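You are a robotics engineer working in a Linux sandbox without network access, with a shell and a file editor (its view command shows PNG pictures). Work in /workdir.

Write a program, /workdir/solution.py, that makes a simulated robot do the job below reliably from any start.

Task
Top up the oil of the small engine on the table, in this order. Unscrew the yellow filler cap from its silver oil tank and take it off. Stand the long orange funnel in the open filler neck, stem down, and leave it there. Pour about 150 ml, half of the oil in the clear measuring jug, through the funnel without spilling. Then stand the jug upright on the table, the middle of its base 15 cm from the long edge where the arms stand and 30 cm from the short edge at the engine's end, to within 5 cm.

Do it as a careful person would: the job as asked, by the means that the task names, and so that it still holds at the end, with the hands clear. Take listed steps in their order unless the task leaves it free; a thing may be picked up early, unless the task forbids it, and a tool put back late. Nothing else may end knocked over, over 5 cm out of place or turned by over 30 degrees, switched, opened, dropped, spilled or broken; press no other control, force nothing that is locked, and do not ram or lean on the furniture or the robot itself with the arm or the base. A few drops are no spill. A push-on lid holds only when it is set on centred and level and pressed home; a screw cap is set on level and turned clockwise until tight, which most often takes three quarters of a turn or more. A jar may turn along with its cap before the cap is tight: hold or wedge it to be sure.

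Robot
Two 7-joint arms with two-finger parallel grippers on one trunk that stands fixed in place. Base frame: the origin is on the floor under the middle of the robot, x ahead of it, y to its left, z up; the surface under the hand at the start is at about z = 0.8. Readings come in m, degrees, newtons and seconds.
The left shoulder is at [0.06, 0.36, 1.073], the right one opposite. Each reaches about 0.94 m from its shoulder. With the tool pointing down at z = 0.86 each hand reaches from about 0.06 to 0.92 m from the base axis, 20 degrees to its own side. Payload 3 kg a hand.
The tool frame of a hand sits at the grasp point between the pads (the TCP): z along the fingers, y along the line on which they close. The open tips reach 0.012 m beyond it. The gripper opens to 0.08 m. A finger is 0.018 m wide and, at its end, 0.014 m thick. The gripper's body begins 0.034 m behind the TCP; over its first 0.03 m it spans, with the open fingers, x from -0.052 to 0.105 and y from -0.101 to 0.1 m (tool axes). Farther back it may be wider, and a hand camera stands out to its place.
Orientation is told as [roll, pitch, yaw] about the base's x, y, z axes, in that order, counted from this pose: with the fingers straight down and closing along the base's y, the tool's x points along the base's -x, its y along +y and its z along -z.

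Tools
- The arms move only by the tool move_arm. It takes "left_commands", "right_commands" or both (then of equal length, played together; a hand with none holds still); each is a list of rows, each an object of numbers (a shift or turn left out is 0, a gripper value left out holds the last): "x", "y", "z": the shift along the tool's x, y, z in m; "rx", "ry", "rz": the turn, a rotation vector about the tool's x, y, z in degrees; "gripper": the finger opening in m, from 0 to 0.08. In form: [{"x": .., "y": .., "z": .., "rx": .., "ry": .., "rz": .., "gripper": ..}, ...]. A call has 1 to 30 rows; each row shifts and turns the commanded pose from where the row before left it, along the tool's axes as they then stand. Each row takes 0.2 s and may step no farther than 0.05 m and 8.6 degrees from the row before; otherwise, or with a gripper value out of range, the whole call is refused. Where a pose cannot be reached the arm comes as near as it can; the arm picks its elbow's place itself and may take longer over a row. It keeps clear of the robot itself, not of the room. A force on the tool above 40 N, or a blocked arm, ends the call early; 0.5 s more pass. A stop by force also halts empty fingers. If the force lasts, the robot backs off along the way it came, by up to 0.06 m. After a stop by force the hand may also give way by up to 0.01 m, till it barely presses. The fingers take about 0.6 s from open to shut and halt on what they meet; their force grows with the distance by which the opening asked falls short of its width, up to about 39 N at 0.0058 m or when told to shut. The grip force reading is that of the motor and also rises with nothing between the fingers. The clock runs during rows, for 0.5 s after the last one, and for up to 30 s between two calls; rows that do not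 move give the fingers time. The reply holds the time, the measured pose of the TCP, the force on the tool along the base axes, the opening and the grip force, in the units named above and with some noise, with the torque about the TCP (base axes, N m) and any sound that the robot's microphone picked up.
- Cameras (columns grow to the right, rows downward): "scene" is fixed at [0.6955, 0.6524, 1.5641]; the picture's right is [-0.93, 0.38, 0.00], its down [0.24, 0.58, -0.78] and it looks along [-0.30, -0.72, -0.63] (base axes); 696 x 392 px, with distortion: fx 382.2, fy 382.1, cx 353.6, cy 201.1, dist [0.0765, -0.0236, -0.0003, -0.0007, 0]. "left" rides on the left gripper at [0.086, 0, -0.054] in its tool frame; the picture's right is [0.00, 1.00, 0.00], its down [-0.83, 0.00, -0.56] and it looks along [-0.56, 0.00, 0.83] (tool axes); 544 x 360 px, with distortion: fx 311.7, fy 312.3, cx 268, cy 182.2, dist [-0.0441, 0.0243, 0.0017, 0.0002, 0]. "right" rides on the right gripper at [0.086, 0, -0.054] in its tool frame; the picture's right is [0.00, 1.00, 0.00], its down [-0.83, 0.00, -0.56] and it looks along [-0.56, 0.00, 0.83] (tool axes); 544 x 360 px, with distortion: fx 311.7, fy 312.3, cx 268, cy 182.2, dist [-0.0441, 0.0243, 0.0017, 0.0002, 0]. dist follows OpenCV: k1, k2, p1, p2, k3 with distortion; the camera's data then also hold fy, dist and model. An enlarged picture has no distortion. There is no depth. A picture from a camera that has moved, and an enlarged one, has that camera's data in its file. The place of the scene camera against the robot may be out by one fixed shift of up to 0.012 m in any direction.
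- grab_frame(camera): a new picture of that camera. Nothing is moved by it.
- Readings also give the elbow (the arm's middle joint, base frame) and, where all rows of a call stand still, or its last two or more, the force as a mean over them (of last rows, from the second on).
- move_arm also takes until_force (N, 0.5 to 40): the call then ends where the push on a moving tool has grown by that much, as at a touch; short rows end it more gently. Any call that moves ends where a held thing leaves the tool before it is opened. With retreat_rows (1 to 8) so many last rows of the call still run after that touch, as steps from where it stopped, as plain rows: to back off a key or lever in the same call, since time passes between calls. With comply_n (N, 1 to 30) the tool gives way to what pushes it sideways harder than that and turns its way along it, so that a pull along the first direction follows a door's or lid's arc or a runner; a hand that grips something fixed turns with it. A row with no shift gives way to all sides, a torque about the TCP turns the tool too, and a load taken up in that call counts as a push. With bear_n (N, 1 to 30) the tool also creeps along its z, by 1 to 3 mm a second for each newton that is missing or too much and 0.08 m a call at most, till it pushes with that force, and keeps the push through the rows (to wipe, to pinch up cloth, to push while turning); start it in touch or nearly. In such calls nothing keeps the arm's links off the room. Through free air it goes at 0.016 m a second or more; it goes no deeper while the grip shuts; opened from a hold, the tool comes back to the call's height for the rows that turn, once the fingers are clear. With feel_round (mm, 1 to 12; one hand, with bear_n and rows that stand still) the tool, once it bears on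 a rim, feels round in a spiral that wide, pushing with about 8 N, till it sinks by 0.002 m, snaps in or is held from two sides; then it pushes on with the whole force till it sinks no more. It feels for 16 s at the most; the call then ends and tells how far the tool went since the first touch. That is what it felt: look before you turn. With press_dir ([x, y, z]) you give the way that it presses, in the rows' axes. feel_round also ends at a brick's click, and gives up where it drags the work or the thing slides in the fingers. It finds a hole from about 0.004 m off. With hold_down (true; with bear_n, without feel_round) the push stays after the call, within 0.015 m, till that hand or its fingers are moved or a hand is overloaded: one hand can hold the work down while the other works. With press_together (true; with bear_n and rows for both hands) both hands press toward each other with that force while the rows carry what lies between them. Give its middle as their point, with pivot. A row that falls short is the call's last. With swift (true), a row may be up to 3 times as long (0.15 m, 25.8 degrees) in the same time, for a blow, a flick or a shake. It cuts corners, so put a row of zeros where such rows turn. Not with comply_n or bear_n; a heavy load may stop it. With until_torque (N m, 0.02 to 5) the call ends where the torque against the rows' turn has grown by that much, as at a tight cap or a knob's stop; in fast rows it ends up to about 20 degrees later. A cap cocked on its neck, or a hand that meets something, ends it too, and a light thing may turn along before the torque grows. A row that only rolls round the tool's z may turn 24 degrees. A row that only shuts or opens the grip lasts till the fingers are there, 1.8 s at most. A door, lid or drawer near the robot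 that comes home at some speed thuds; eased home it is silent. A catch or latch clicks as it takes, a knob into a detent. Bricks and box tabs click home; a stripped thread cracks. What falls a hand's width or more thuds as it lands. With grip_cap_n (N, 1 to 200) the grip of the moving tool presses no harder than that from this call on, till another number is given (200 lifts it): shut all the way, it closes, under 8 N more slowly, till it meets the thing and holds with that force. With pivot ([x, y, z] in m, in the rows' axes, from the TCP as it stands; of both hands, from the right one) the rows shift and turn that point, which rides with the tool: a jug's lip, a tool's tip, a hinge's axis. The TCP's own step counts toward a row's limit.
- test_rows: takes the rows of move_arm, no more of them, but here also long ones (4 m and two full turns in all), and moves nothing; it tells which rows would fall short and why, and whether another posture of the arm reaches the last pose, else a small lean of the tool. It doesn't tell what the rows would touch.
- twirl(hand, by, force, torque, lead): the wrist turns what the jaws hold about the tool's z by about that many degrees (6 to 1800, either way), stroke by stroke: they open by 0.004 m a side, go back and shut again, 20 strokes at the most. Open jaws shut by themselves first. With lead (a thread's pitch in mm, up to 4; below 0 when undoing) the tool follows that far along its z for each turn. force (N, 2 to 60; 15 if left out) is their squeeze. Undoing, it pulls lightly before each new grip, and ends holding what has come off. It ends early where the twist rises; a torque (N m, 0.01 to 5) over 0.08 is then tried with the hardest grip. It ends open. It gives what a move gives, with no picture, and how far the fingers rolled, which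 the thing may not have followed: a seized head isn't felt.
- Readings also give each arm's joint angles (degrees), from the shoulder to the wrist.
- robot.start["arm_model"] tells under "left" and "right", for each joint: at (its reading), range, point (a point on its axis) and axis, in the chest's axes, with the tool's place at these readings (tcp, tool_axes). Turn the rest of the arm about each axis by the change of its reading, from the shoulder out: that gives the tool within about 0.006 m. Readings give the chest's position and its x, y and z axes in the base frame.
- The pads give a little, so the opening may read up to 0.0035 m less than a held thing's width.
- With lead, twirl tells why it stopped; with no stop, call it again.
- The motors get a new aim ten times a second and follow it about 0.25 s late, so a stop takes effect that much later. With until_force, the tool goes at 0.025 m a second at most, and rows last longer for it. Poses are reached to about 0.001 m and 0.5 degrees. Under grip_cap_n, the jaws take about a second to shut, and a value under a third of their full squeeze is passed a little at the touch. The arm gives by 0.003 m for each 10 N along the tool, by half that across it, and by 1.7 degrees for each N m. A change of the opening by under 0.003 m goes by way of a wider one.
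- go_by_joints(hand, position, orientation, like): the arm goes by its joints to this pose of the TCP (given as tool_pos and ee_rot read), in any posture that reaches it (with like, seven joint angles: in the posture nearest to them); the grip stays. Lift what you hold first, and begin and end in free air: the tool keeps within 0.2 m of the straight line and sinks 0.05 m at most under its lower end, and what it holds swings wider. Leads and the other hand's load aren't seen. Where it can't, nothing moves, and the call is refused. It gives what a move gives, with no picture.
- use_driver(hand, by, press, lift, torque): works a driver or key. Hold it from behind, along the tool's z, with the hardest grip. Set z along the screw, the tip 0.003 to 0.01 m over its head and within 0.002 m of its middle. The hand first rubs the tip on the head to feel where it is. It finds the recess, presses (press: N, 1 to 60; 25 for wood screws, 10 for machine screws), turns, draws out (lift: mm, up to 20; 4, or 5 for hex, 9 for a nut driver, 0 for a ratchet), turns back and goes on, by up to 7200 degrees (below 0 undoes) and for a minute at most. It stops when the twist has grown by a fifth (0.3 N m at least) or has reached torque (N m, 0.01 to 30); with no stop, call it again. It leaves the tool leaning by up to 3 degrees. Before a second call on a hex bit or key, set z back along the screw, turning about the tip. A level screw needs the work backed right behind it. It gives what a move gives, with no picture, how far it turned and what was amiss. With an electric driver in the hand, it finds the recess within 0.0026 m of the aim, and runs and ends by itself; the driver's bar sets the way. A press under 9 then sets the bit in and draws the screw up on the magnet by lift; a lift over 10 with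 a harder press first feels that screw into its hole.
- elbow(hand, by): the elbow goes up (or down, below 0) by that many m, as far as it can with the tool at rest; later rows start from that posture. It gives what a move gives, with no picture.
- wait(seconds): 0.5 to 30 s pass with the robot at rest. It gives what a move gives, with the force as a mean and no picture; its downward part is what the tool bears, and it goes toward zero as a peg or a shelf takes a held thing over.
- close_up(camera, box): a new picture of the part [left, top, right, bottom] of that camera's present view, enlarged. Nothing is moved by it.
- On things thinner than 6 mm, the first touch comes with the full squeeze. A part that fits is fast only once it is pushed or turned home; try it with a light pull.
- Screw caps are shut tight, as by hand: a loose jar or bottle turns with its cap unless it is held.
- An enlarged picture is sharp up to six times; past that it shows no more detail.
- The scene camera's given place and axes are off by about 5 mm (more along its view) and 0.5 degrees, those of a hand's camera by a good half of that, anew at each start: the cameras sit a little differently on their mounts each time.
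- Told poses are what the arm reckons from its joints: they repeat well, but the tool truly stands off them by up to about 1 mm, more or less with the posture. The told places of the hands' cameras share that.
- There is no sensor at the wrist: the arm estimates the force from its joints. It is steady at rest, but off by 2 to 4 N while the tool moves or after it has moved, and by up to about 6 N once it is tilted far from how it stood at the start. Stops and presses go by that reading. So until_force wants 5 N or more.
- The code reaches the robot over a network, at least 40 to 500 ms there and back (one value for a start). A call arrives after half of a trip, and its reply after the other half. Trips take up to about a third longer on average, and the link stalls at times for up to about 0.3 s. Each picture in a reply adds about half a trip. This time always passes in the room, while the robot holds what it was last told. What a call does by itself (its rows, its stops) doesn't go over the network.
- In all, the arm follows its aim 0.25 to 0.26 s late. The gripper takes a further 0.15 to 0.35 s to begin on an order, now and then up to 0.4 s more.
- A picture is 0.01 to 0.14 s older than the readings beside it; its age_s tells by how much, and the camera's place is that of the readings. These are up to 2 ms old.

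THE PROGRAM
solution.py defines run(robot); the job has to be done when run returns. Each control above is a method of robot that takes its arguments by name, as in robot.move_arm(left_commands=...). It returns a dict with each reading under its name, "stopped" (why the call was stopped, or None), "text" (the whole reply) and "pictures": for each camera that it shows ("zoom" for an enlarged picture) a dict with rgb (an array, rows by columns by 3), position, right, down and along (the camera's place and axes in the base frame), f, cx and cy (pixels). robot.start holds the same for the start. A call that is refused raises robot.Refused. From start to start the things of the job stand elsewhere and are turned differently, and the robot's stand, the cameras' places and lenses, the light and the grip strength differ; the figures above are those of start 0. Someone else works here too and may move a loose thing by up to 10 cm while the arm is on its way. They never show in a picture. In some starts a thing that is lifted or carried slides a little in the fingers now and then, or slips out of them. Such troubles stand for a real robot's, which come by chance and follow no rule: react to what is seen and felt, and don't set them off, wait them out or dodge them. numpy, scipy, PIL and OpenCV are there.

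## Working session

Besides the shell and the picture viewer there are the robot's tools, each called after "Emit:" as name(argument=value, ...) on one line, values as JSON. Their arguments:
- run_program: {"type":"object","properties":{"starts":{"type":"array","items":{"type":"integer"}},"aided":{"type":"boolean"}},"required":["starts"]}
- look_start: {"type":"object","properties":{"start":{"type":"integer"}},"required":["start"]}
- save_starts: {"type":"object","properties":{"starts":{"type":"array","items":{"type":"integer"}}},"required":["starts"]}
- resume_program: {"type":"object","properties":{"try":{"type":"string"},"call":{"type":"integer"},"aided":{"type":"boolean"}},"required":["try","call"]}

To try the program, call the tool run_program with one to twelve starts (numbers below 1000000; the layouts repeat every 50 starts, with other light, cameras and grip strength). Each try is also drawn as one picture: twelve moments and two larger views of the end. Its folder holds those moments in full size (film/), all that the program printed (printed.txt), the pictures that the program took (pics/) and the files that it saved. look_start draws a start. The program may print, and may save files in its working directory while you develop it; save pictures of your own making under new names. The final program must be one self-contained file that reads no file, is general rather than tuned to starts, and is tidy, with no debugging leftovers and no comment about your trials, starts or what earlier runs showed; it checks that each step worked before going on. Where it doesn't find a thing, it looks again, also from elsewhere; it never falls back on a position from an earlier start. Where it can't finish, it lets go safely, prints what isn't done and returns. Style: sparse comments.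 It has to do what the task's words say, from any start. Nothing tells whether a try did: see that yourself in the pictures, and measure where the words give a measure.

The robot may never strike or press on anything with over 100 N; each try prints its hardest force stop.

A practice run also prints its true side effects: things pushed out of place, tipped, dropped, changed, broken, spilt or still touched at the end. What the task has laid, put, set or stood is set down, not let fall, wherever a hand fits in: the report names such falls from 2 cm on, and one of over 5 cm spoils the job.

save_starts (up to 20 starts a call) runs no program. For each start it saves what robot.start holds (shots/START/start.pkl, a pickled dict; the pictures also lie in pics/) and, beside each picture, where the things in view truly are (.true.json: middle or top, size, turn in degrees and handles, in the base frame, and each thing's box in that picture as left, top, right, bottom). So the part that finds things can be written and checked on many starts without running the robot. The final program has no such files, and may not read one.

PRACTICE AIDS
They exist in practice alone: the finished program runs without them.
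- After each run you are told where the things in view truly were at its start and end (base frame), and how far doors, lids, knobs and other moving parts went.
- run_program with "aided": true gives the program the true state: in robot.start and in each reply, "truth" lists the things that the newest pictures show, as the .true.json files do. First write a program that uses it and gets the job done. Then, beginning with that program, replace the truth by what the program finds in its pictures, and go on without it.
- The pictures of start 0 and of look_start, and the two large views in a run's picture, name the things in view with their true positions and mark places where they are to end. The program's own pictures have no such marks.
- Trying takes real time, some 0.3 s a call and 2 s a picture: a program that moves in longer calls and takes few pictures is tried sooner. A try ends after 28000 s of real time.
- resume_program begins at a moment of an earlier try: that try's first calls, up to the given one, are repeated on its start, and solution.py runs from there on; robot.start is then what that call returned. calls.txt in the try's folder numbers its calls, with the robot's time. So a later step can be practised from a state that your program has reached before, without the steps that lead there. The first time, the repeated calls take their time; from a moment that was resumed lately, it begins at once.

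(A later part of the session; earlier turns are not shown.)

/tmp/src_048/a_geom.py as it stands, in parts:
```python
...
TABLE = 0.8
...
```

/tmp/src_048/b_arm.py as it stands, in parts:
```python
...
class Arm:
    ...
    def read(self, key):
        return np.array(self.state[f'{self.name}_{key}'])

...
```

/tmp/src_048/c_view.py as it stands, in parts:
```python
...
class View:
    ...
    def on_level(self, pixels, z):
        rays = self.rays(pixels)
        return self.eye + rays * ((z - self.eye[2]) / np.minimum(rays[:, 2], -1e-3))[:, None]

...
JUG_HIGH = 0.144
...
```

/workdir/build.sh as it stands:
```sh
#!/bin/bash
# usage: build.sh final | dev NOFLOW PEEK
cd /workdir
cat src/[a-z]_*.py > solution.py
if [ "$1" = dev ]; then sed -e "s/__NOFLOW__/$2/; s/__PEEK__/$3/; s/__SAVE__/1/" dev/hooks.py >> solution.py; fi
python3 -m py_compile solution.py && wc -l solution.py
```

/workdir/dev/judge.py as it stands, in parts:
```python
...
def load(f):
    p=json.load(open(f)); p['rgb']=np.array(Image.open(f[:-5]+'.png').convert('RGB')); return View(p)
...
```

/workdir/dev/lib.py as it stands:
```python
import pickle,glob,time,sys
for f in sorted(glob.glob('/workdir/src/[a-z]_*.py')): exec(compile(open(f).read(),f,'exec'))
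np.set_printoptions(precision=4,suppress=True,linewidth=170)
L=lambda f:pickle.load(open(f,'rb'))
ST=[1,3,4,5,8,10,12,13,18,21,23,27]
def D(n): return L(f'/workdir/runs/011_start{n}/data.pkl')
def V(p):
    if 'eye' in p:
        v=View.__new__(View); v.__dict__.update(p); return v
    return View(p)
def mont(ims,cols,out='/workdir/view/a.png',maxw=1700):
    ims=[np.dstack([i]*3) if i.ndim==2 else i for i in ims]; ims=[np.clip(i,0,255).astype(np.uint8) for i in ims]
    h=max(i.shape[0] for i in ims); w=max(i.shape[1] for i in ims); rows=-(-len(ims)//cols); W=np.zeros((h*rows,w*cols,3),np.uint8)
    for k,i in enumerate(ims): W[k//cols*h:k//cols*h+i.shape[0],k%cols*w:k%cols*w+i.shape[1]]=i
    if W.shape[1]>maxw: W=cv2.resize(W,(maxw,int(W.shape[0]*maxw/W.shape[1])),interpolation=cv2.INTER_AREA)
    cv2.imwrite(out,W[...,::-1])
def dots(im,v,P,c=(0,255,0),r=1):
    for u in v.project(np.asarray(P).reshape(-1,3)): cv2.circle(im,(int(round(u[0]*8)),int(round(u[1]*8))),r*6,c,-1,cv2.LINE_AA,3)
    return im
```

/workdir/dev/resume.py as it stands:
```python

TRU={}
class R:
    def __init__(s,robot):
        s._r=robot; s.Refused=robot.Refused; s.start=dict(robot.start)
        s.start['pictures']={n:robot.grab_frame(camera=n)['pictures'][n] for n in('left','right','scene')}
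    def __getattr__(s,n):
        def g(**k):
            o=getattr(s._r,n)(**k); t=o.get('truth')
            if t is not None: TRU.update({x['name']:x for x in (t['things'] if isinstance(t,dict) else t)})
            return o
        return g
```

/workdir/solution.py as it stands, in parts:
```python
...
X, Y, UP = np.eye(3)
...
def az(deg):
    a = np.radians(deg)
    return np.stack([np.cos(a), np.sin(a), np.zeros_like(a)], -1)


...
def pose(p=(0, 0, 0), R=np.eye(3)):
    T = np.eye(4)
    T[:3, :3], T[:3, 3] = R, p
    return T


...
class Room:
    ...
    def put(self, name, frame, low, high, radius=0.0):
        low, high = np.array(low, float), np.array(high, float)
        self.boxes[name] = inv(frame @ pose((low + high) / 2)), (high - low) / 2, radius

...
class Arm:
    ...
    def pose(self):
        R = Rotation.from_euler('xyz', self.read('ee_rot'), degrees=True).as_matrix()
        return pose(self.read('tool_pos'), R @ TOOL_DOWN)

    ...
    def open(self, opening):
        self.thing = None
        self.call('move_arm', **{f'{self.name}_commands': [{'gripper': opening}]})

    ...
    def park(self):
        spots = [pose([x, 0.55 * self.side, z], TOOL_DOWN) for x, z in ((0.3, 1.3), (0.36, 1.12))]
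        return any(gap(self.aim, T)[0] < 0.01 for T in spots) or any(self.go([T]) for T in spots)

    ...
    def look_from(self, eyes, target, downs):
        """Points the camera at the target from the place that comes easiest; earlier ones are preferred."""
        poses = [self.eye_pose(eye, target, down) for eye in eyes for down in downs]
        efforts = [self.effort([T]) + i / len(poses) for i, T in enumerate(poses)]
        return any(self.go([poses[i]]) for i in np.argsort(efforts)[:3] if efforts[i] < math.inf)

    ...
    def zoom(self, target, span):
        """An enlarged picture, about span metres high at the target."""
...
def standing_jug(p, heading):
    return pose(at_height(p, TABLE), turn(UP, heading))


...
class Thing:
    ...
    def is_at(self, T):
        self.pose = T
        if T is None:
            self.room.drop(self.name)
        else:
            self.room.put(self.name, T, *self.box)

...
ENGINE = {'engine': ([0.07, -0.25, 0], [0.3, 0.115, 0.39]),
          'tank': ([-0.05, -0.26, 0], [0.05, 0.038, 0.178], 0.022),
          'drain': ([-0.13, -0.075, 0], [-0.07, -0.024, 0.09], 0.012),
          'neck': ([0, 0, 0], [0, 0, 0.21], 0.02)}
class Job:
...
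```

View /workdir/view/a.png

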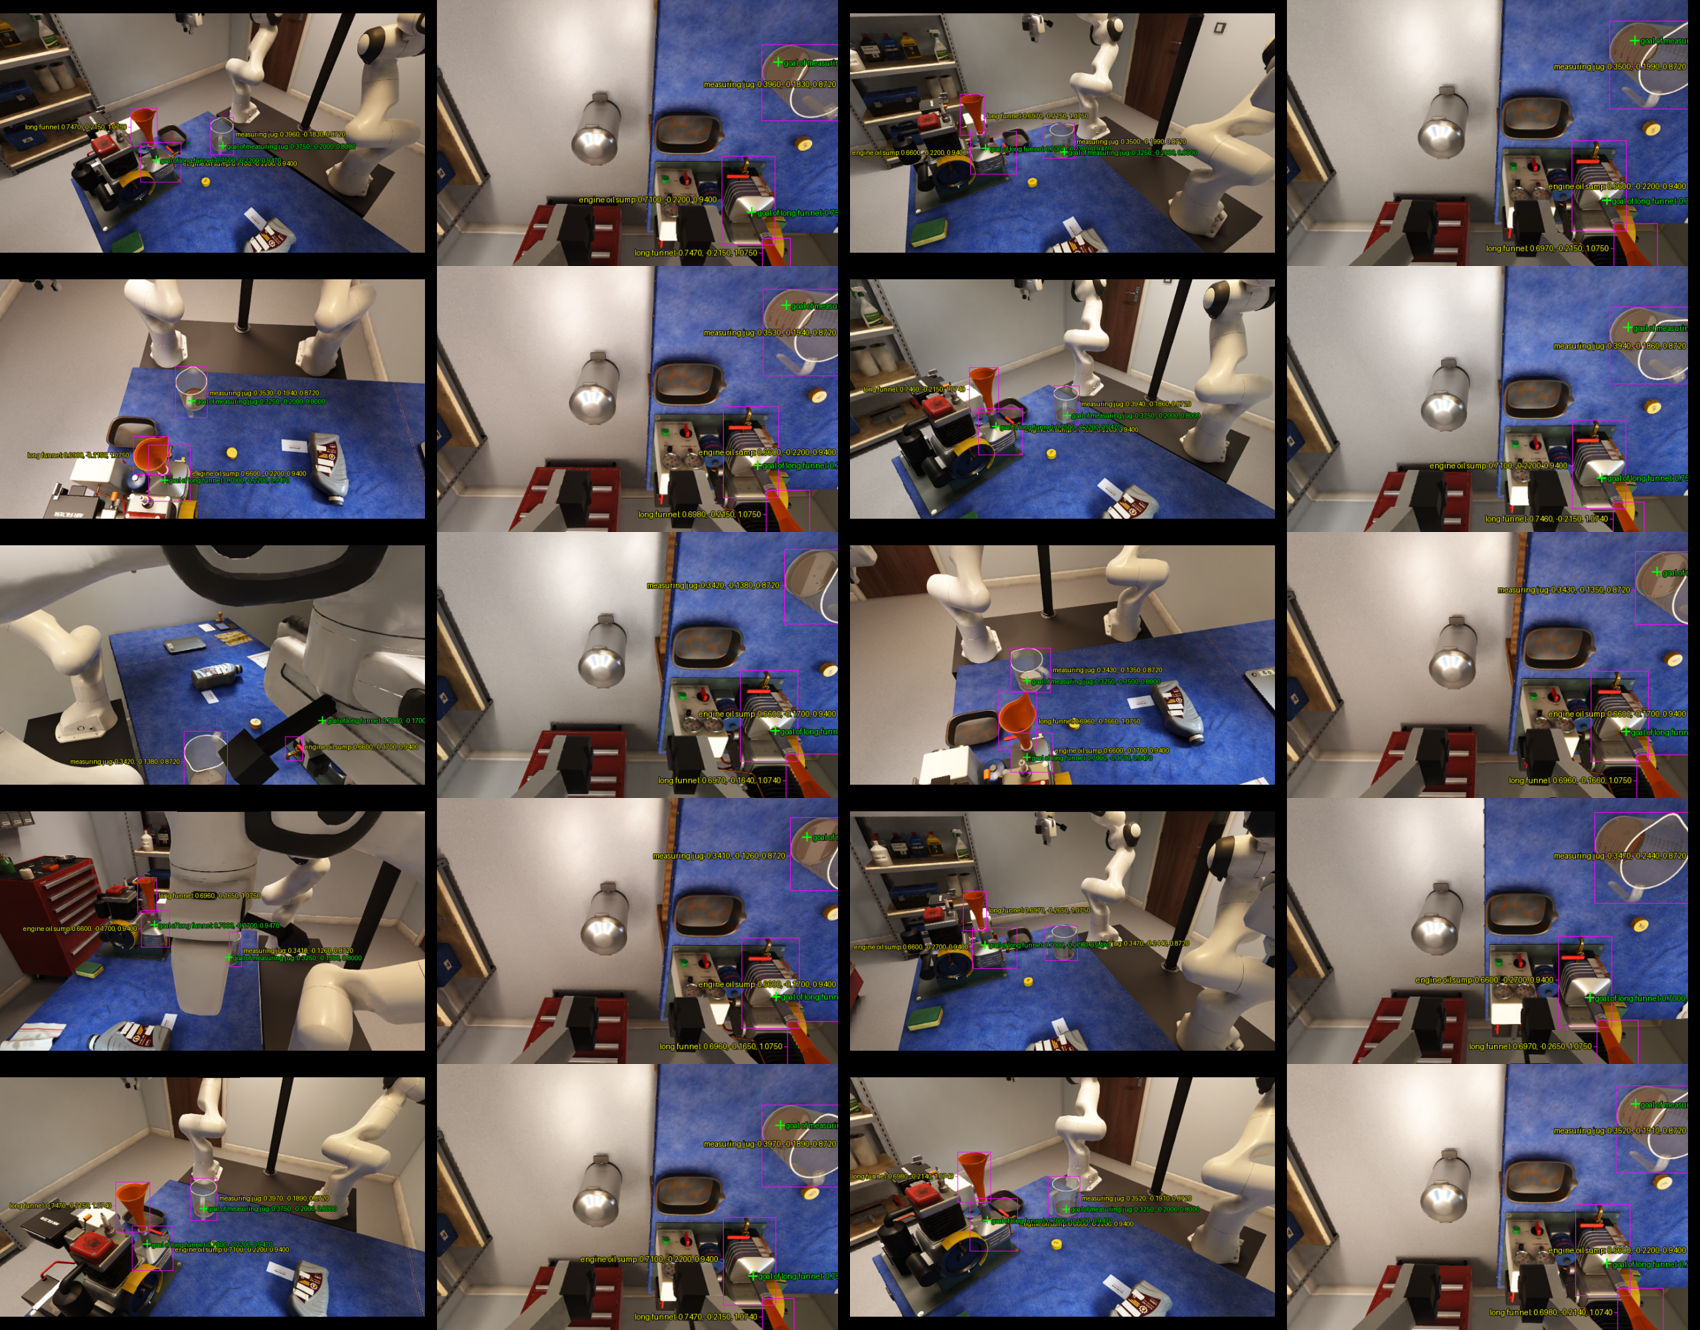

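View /workdir/view/b.png

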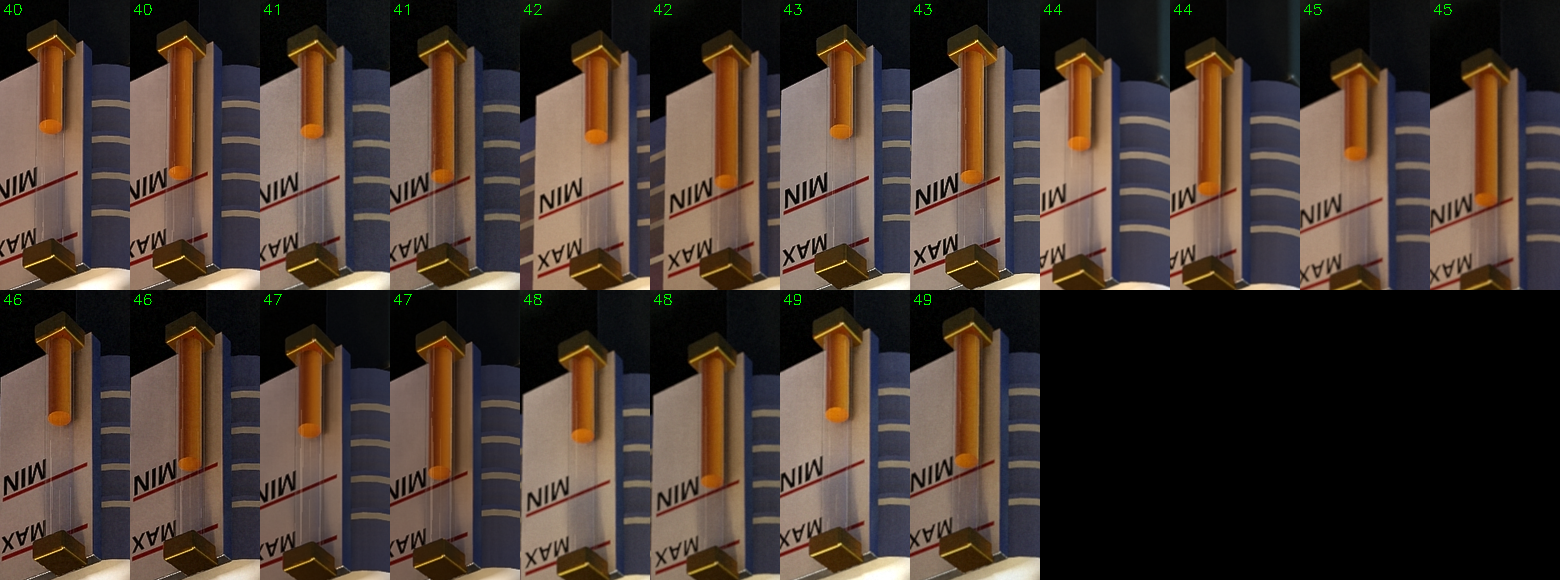

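```bash
cd /workdir && cp solution.py /tmp/solution_final.py && tail -1 runs/053_start40/calls.txt && ./build.sh final >/dev/null && cat dev/resume.py >> solution.py && cat >> solution.py <<'E'

def run(robot):
    job=Job(R(robot)); jug=np.array([0.385,-0.194,0.8]); job.jug.is_at(standing_jug(jug,43))
    for name,box in ENGINE.items(): job.room.put(name,pose([0.75,-0.22,0.8]),*box)
    job.room.put('funnel',pose([0.75,-0.22,0.95]),[0,0,0],[0,0,0.23],0.05)
    t=jug+0.03*UP
    eyes=[t+r*az(a)+h*UP for a in (133,120,110,100) for r,h in ((0.4,0.14),(0.35,0.18),(0.35,0.24))]
    print(job.left.look_from(eyes,t,[UP,-UP]))
    v=job.left.zoom(t+0.02*UP,0.15); print(v.eye)
    cv2.imwrite('jug_side.png',v.rgb[...,::-1])
E
```

```text
151 256.5 s go_by_joints
```

Emit:
resume_program(try="runs/053_start40", call=151)

```text
start 40: the program ran to its end; ended at 260 s after 5 calls; force stops 0; side effects: none; picture: runs/054_start40/film.png
truly, at the start (base frame, m): engine oil sump middle [0.71, -0.22, 0.94], turned -90.0 degrees; long funnel middle [0.634, 0.193, 0.824], turned 118.0 degrees; oil filler neck top [0.75, -0.22, 0.947], turned -90.0 degrees; measuring jug middle [0.36, -0.053, 0.872], turned 33.0 degrees; table front strip top [0.355, 0.3, 0.8], turned -90.0 degrees
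truly, at the end (base frame, m): engine oil sump middle [0.71, -0.22, 0.94], turned -90.0 degrees; long funnel middle [0.747, -0.215, 1.075], turned 124.0 degrees; oil filler neck top [0.75, -0.22, 0.947], turned -90.0 degrees; measuring jug middle [0.396, -0.183, 0.872], turned 43.0 degrees; table front strip top [0.355, 0.3, 0.8], turned -90.0 degrees; oil type note middle [0.561, 0.216, 0.8], its own corners [[0.539, 0.264, 0.8], [0.538, 0.168, 0.802], [0.583, 0.168, 0.8], [0.584, 0.263, 0.8]], 100% lying open; oil filler cap middle [0.608, -0.055, 0.809], turned 34.0 degrees; short tape strip middle [0.587, 0.29, 0.868], turned -93.0 degrees; long tape strip middle [0.638, 0.298, 0.868], turned -93.0 degrees; kinked tape strip middle [0.662, 0.288, 0.867], turned -93.0 degrees; taped engine oil bottle middle [0.645, 0.317, 0.835], turned -93.0 degrees
truly, parts that move: throttle lever turns from 0 (shut) to 40 (open) degrees: -0 at the start, -0 to -0 on the way, -0 at the end; air filter latch turns from 0 (shut) to 90 (open) degrees: 0 at the start, 0 to 0 on the way, 0 at the end; air filter lid turns from 0 (shut) to 105 (open) degrees: -0 at the start, -0 to -0 on the way, -0 at the end; choke lever turns from 0 (shut) to 40 (open) degrees: -0 at the start, -0 to -0 on the way, -0 at the end; oil drain valve turns from 0 (shut) to 90 (open) degrees: 0 at the start, 0 to 0 on the way, 0 at the end; flywheel turns from 0 (shut) to 360 (open) degrees: 0 at the start, 0 to 0 on the way, 0 at the end; battery master switch turns from 0 (shut) to 90 (open) degrees: 0 at the start, 0 to 0 on the way, 0 at the end; release button slides from 0 (shut) to 4 (open) mm: -0 at the start, -0 to -0 on the way, -0 at the end
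True
[0.3246 0.1487 1.0703]
```

```bash
cd /workdir && ./build.sh final && cmp solution.py /tmp/solution_final.py && cmp solution.py runs/053_start49/solution.py && echo restored && python3 -c "
from PIL import Image
Image.open('runs/054_start40/jug_side.png').resize((1360,900),Image.LANCZOS).save('view/a.png')"
```

```text
1544 solution.py
restored
```

View /workdir/view/a.png

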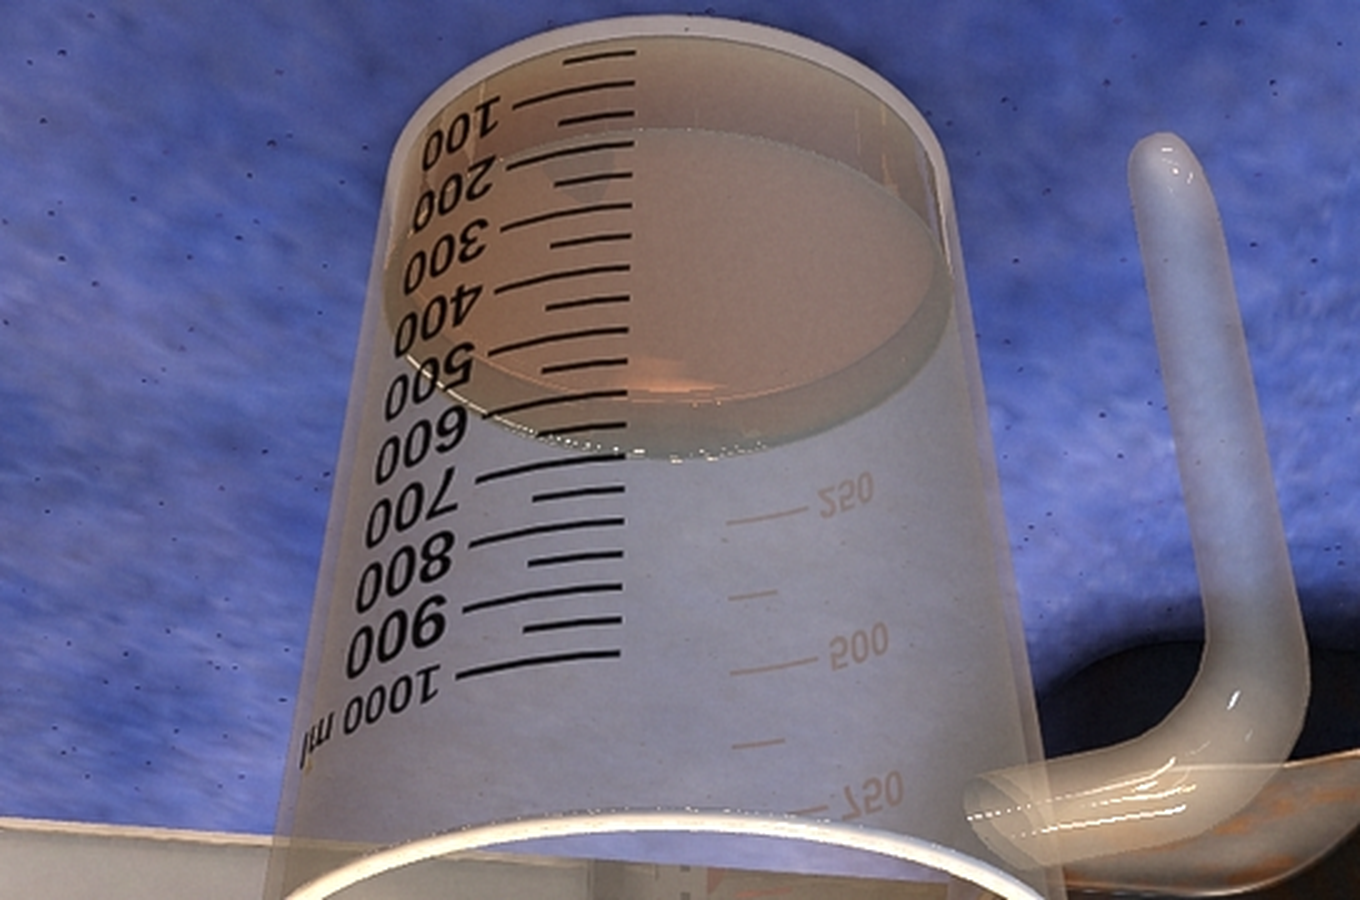

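```bash
cd /workdir && ls runs/054_start40/pics; python3 - <<'E'
exec(open('/workdir/dev/lib.py').read())
import json
from PIL import Image
from scipy.optimize import least_squares
f=sorted(glob.glob('runs/054_start40/pics/*zoom.json'))[-1]
p=json.load(open(f)); p['rgb']=np.array(Image.open(f[:-5]+'.png').convert('RGB')); v=View(p); print(v.rgb.shape)
k=v.rgb.shape[1]/1360; px=lambda P:(np.array(P,float)+0.5)*k-0.5
oil=px([(680,128),(760,137),(850,165),(920,215),(950,280),(900,385),(800,440),(680,459),(560,442),(450,392),(386,290),(560,140)])
rim=px([(680,820),(500,835),(400,858),(860,835),(960,862)])
marks=px([(633,53),(633,84),(632,114),(632,143),(631,175),(630,205),(629,236),(628,267),(627,330),(626,393),(624,457),(623,521),(621,587),(618,654)]); ml=[50,100,150,200,250,300,350,400,500,600,700,800,900,1000]
c0=np.array([0.396,-0.183])-0.0155*az(43)[:2]
for t in (0.0015,0.002,0.003):
    def res(x):
        P=v.on_level(oil,TABLE+x[2]); r=np.hypot(*(P[:,:2]-x[:2]).T)-(0.0502+0.0594*x[2]-t)
        Q=v.on_level(rim,TABLE+JUG_HIGH); return np.r_[r,np.hypot(*(Q[:,:2]-x[:2]).T)-0.0587]
    s=least_squares(res,[*c0,0.02]); x=s.x
    zs=[least_squares(lambda z:np.hypot(*(v.on_level([m],TABLE+z[0])[0,:2]-x[:2]))-(0.0502+0.0594*z[0]),[0.005+0.00013*q]).x[0] for m,q in zip(marks,ml)]
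    print(t,x,c0,'rms',np.std(s.fun).round(4),'marks',np.round(zs,4)[:6],'left ml',np.interp(x[2],zs,ml).round())
E
```

```text
184_left.json
184_left.png
185_right.json
185_right.png
186_scene.json
186_scene.png
188_zoom.json
188_zoom.png
(358, 544, 3)
0.0015 [ 0.3829 -0.1939  0.022 ] [ 0.3847 -0.1936] rms 0.0008 marks [0.0076 0.0146 0.0211 0.0273 0.034  0.0401] left ml 157.0
0.002 [ 0.383  -0.1936  0.0222] [ 0.3847 -0.1936] rms 0.0005 marks [0.0078 0.0148 0.0213 0.0275 0.0342 0.0403] left ml 158.0
0.003 [ 0.3832 -0.1931  0.0227] [ 0.3847 -0.1936] rms 0.0005 marks [0.0083 0.0152 0.0217 0.0279 0.0346 0.0407] left ml 158.0
```

```bash
cd /workdir && cat dev/level.py | head -30; ./build.sh final >/dev/null && cat dev/resume.py >> solution.py && cat >> solution.py <<'E'

def run(robot):
    job=Job(R(robot)); jug=np.array([0.36,-0.053,0.8])-0.0155*az(33); job.jug.is_at(standing_jug(jug,33))
    for name,box in ENGINE.items(): job.room.put(name,pose([0.75,-0.22,0.8]),*box)
    job.right.park()
    t=jug+0.03*UP
    eyes=[t+r*az(a)+h*UP for a in (110,100,90,80) for r,h in ((0.4,0.14),(0.35,0.18),(0.35,0.24))]
    print(job.left.look_from(eyes,t,[UP,-UP]))
    v=job.left.zoom(t+0.02*UP,0.15); print(v.eye)
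    cv2.imwrite('jug_side.png',v.rgb[...,::-1])
E
```

```text
exec(open('/workdir/dev/log.py').read())
def height(ml):
    h=np.linspace(0,0.1,1001); r=0.0502+0.0594*h-0.0012
    v=np.cumsum(np.pi*r*r*1e-4*(h>0.002))*1e6
    return np.interp(ml,v,h)
def overlay(e,mls):
    v=View(e['pic']); s=e['st']; T=pose(s['right_tool_pos'],Rotation.from_euler('xyz',s['right_ee_rot'],True).as_matrix()@TOOL_DOWN)@e['held']
    im=cv2.resize(np.clip(v.rgb*1.6,0,255).astype(np.uint8),None,fx=4,fy=4,interpolation=cv2.INTER_CUBIC)
    for ml,c in zip(mls,((0,255,0),(255,255,0),(255,0,255))):
        h=height(ml); P=apply(T,az(np.arange(0,360,8.))*(0.049+0.0594*h)+h*UP)
        for u in v.project(P): cv2.circle(im,(int(u[0]*4+1.5),int(u[1]*4+1.5)),2,c,-1)
    return im[100:1000,250:1200]
if __name__=='__main__':
    g=LG(sys.argv[1]); print([height(m) for m in (300,150,1000)])
    mont([overlay(g[int(n)],(300,150,0)) for n in sys.argv[2:]],2,maxw=1900)
```

Emit:
resume_program(try="runs/053_start40", call=2)

```text
start 40: the program ran to its end; ended at 8 s after 6 calls; force stops 0; side effects: none; picture: runs/055_start40/film.png
truly, at the start (base frame, m): engine oil sump middle [0.71, -0.22, 0.94], turned -90.0 degrees; long funnel middle [0.634, 0.193, 0.824], turned 118.0 degrees; oil filler neck top [0.75, -0.22, 0.947], turned -90.0 degrees; measuring jug middle [0.36, -0.053, 0.872], turned 33.0 degrees; table front strip top [0.355, 0.3, 0.8], turned -90.0 degrees
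truly, at the end (base frame, m): engine oil sump middle [0.71, -0.22, 0.94], turned -90.0 degrees; long funnel middle [0.634, 0.193, 0.824], turned 118.0 degrees; oil filler neck top [0.75, -0.22, 0.947], turned -90.0 degrees; measuring jug middle [0.36, -0.053, 0.872], turned 33.0 degrees; table front strip top [0.355, 0.3, 0.8], turned -90.0 degrees; short tape strip middle [0.587, 0.29, 0.868], turned -93.0 degrees; oil type note middle [0.561, 0.216, 0.8], its own corners [[0.539, 0.264, 0.8], [0.538, 0.168, 0.802], [0.583, 0.168, 0.8], [0.584, 0.263, 0.8]], 100% lying open; long tape strip middle [0.638, 0.298, 0.868], turned -93.0 degrees; kinked tape strip middle [0.662, 0.288, 0.867], turned -93.0 degrees; taped engine oil bottle middle [0.645, 0.317, 0.835], turned -93.0 degrees
True
[0.4076 0.2813 1.0703]
```

```bash
cd /workdir && ./build.sh final && cmp solution.py /tmp/solution_final.py && echo restored && python3 -c "
from PIL import Image
Image.open('runs/055_start40/jug_side.png').resize((1360,900),Image.LANCZOS).save('view/a.png')"
```

```text
1544 solution.py
restored
```

View /workdir/view/a.png

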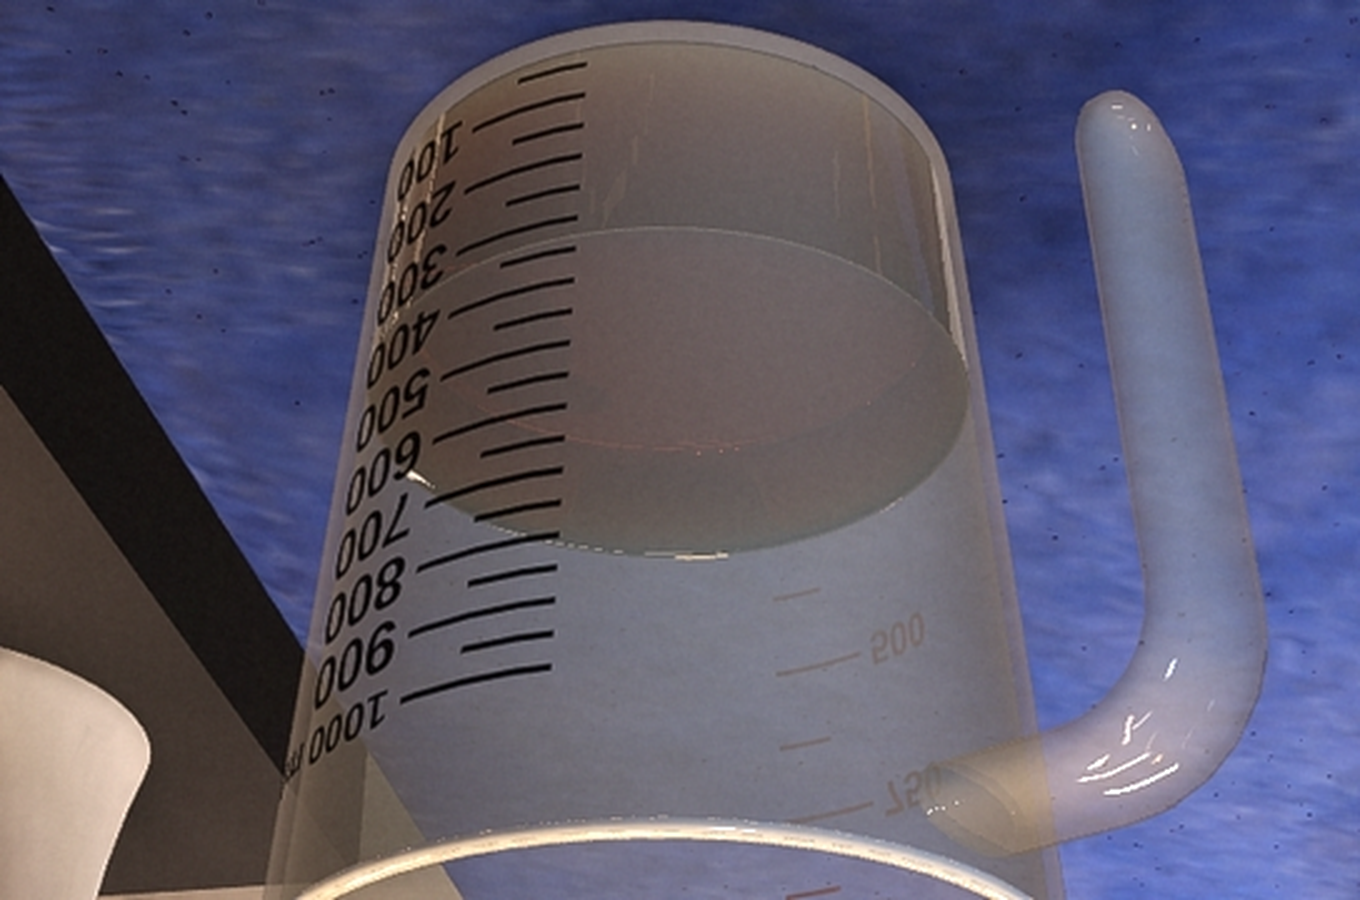

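```bash
cd /workdir && python3 - <<'E'
exec(open('/workdir/dev/lib.py').read())
import json
from PIL import Image
from scipy.optimize import least_squares
f=sorted(glob.glob('runs/055_start40/pics/*zoom.json'))[-1]
p=json.load(open(f)); p['rgb']=np.array(Image.open(f[:-5]+'.png').convert('RGB')); v=View(p)
k=v.rgb.shape[1]/1360; px=lambda P:(np.array(P,float)+0.5)*k-0.5
oil=px([(680,226),(760,234),(850,261),(920,305),(968,385),(900,497),(800,542),(690,558),(560,542),(460,510),(412,474),(560,239)])
rim=px([(680,827),(500,838),(400,861),(860,840),(960,866)])
marks=px([(585,65),(584,95),(582,126),(580,156),(578,186),(576,217),(574,249),(572,280),(568,342),(565,405),(561,470),(557,535),(553,600),(550,667)]); ml=[50,100,150,200,250,300,350,400,500,600,700,800,900,1000]
c0=np.array([0.36,-0.053])-0.0155*az(33)[:2]
for t in (0.0015,0.002,0.003):
    def res(x):
        P=v.on_level(oil,TABLE+x[2]); r=np.hypot(*(P[:,:2]-x[:2]).T)-(0.0502+0.0594*x[2]-t)
        Q=v.on_level(rim,TABLE+JUG_HIGH); return np.r_[r,np.hypot(*(Q[:,:2]-x[:2]).T)-0.0587]
    s=least_squares(res,[*c0,0.04]); x=s.x
    zs=[least_squares(lambda z:np.hypot(*(v.on_level([m],TABLE+z[0])[0,:2]-x[:2]))-(0.0502+0.0594*z[0]),[0.005+0.00013*q]).x[0] for m,q in zip(marks,ml)]
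    print(t,x,'rms',np.std(s.fun).round(4),'ml',np.interp(x[2],zs,ml).round())
E
cmp solution.py runs/053_start49/solution.py && echo "final file in place"
```

```text
0.0015 [ 0.3458 -0.0599  0.0423] rms 0.0008 ml 311.0
0.002 [ 0.346  -0.0597  0.0425] rms 0.0006 ml 311.0
0.003 [ 0.3463 -0.0593  0.043 ] rms 0.0005 ml 313.0
final file in place
```

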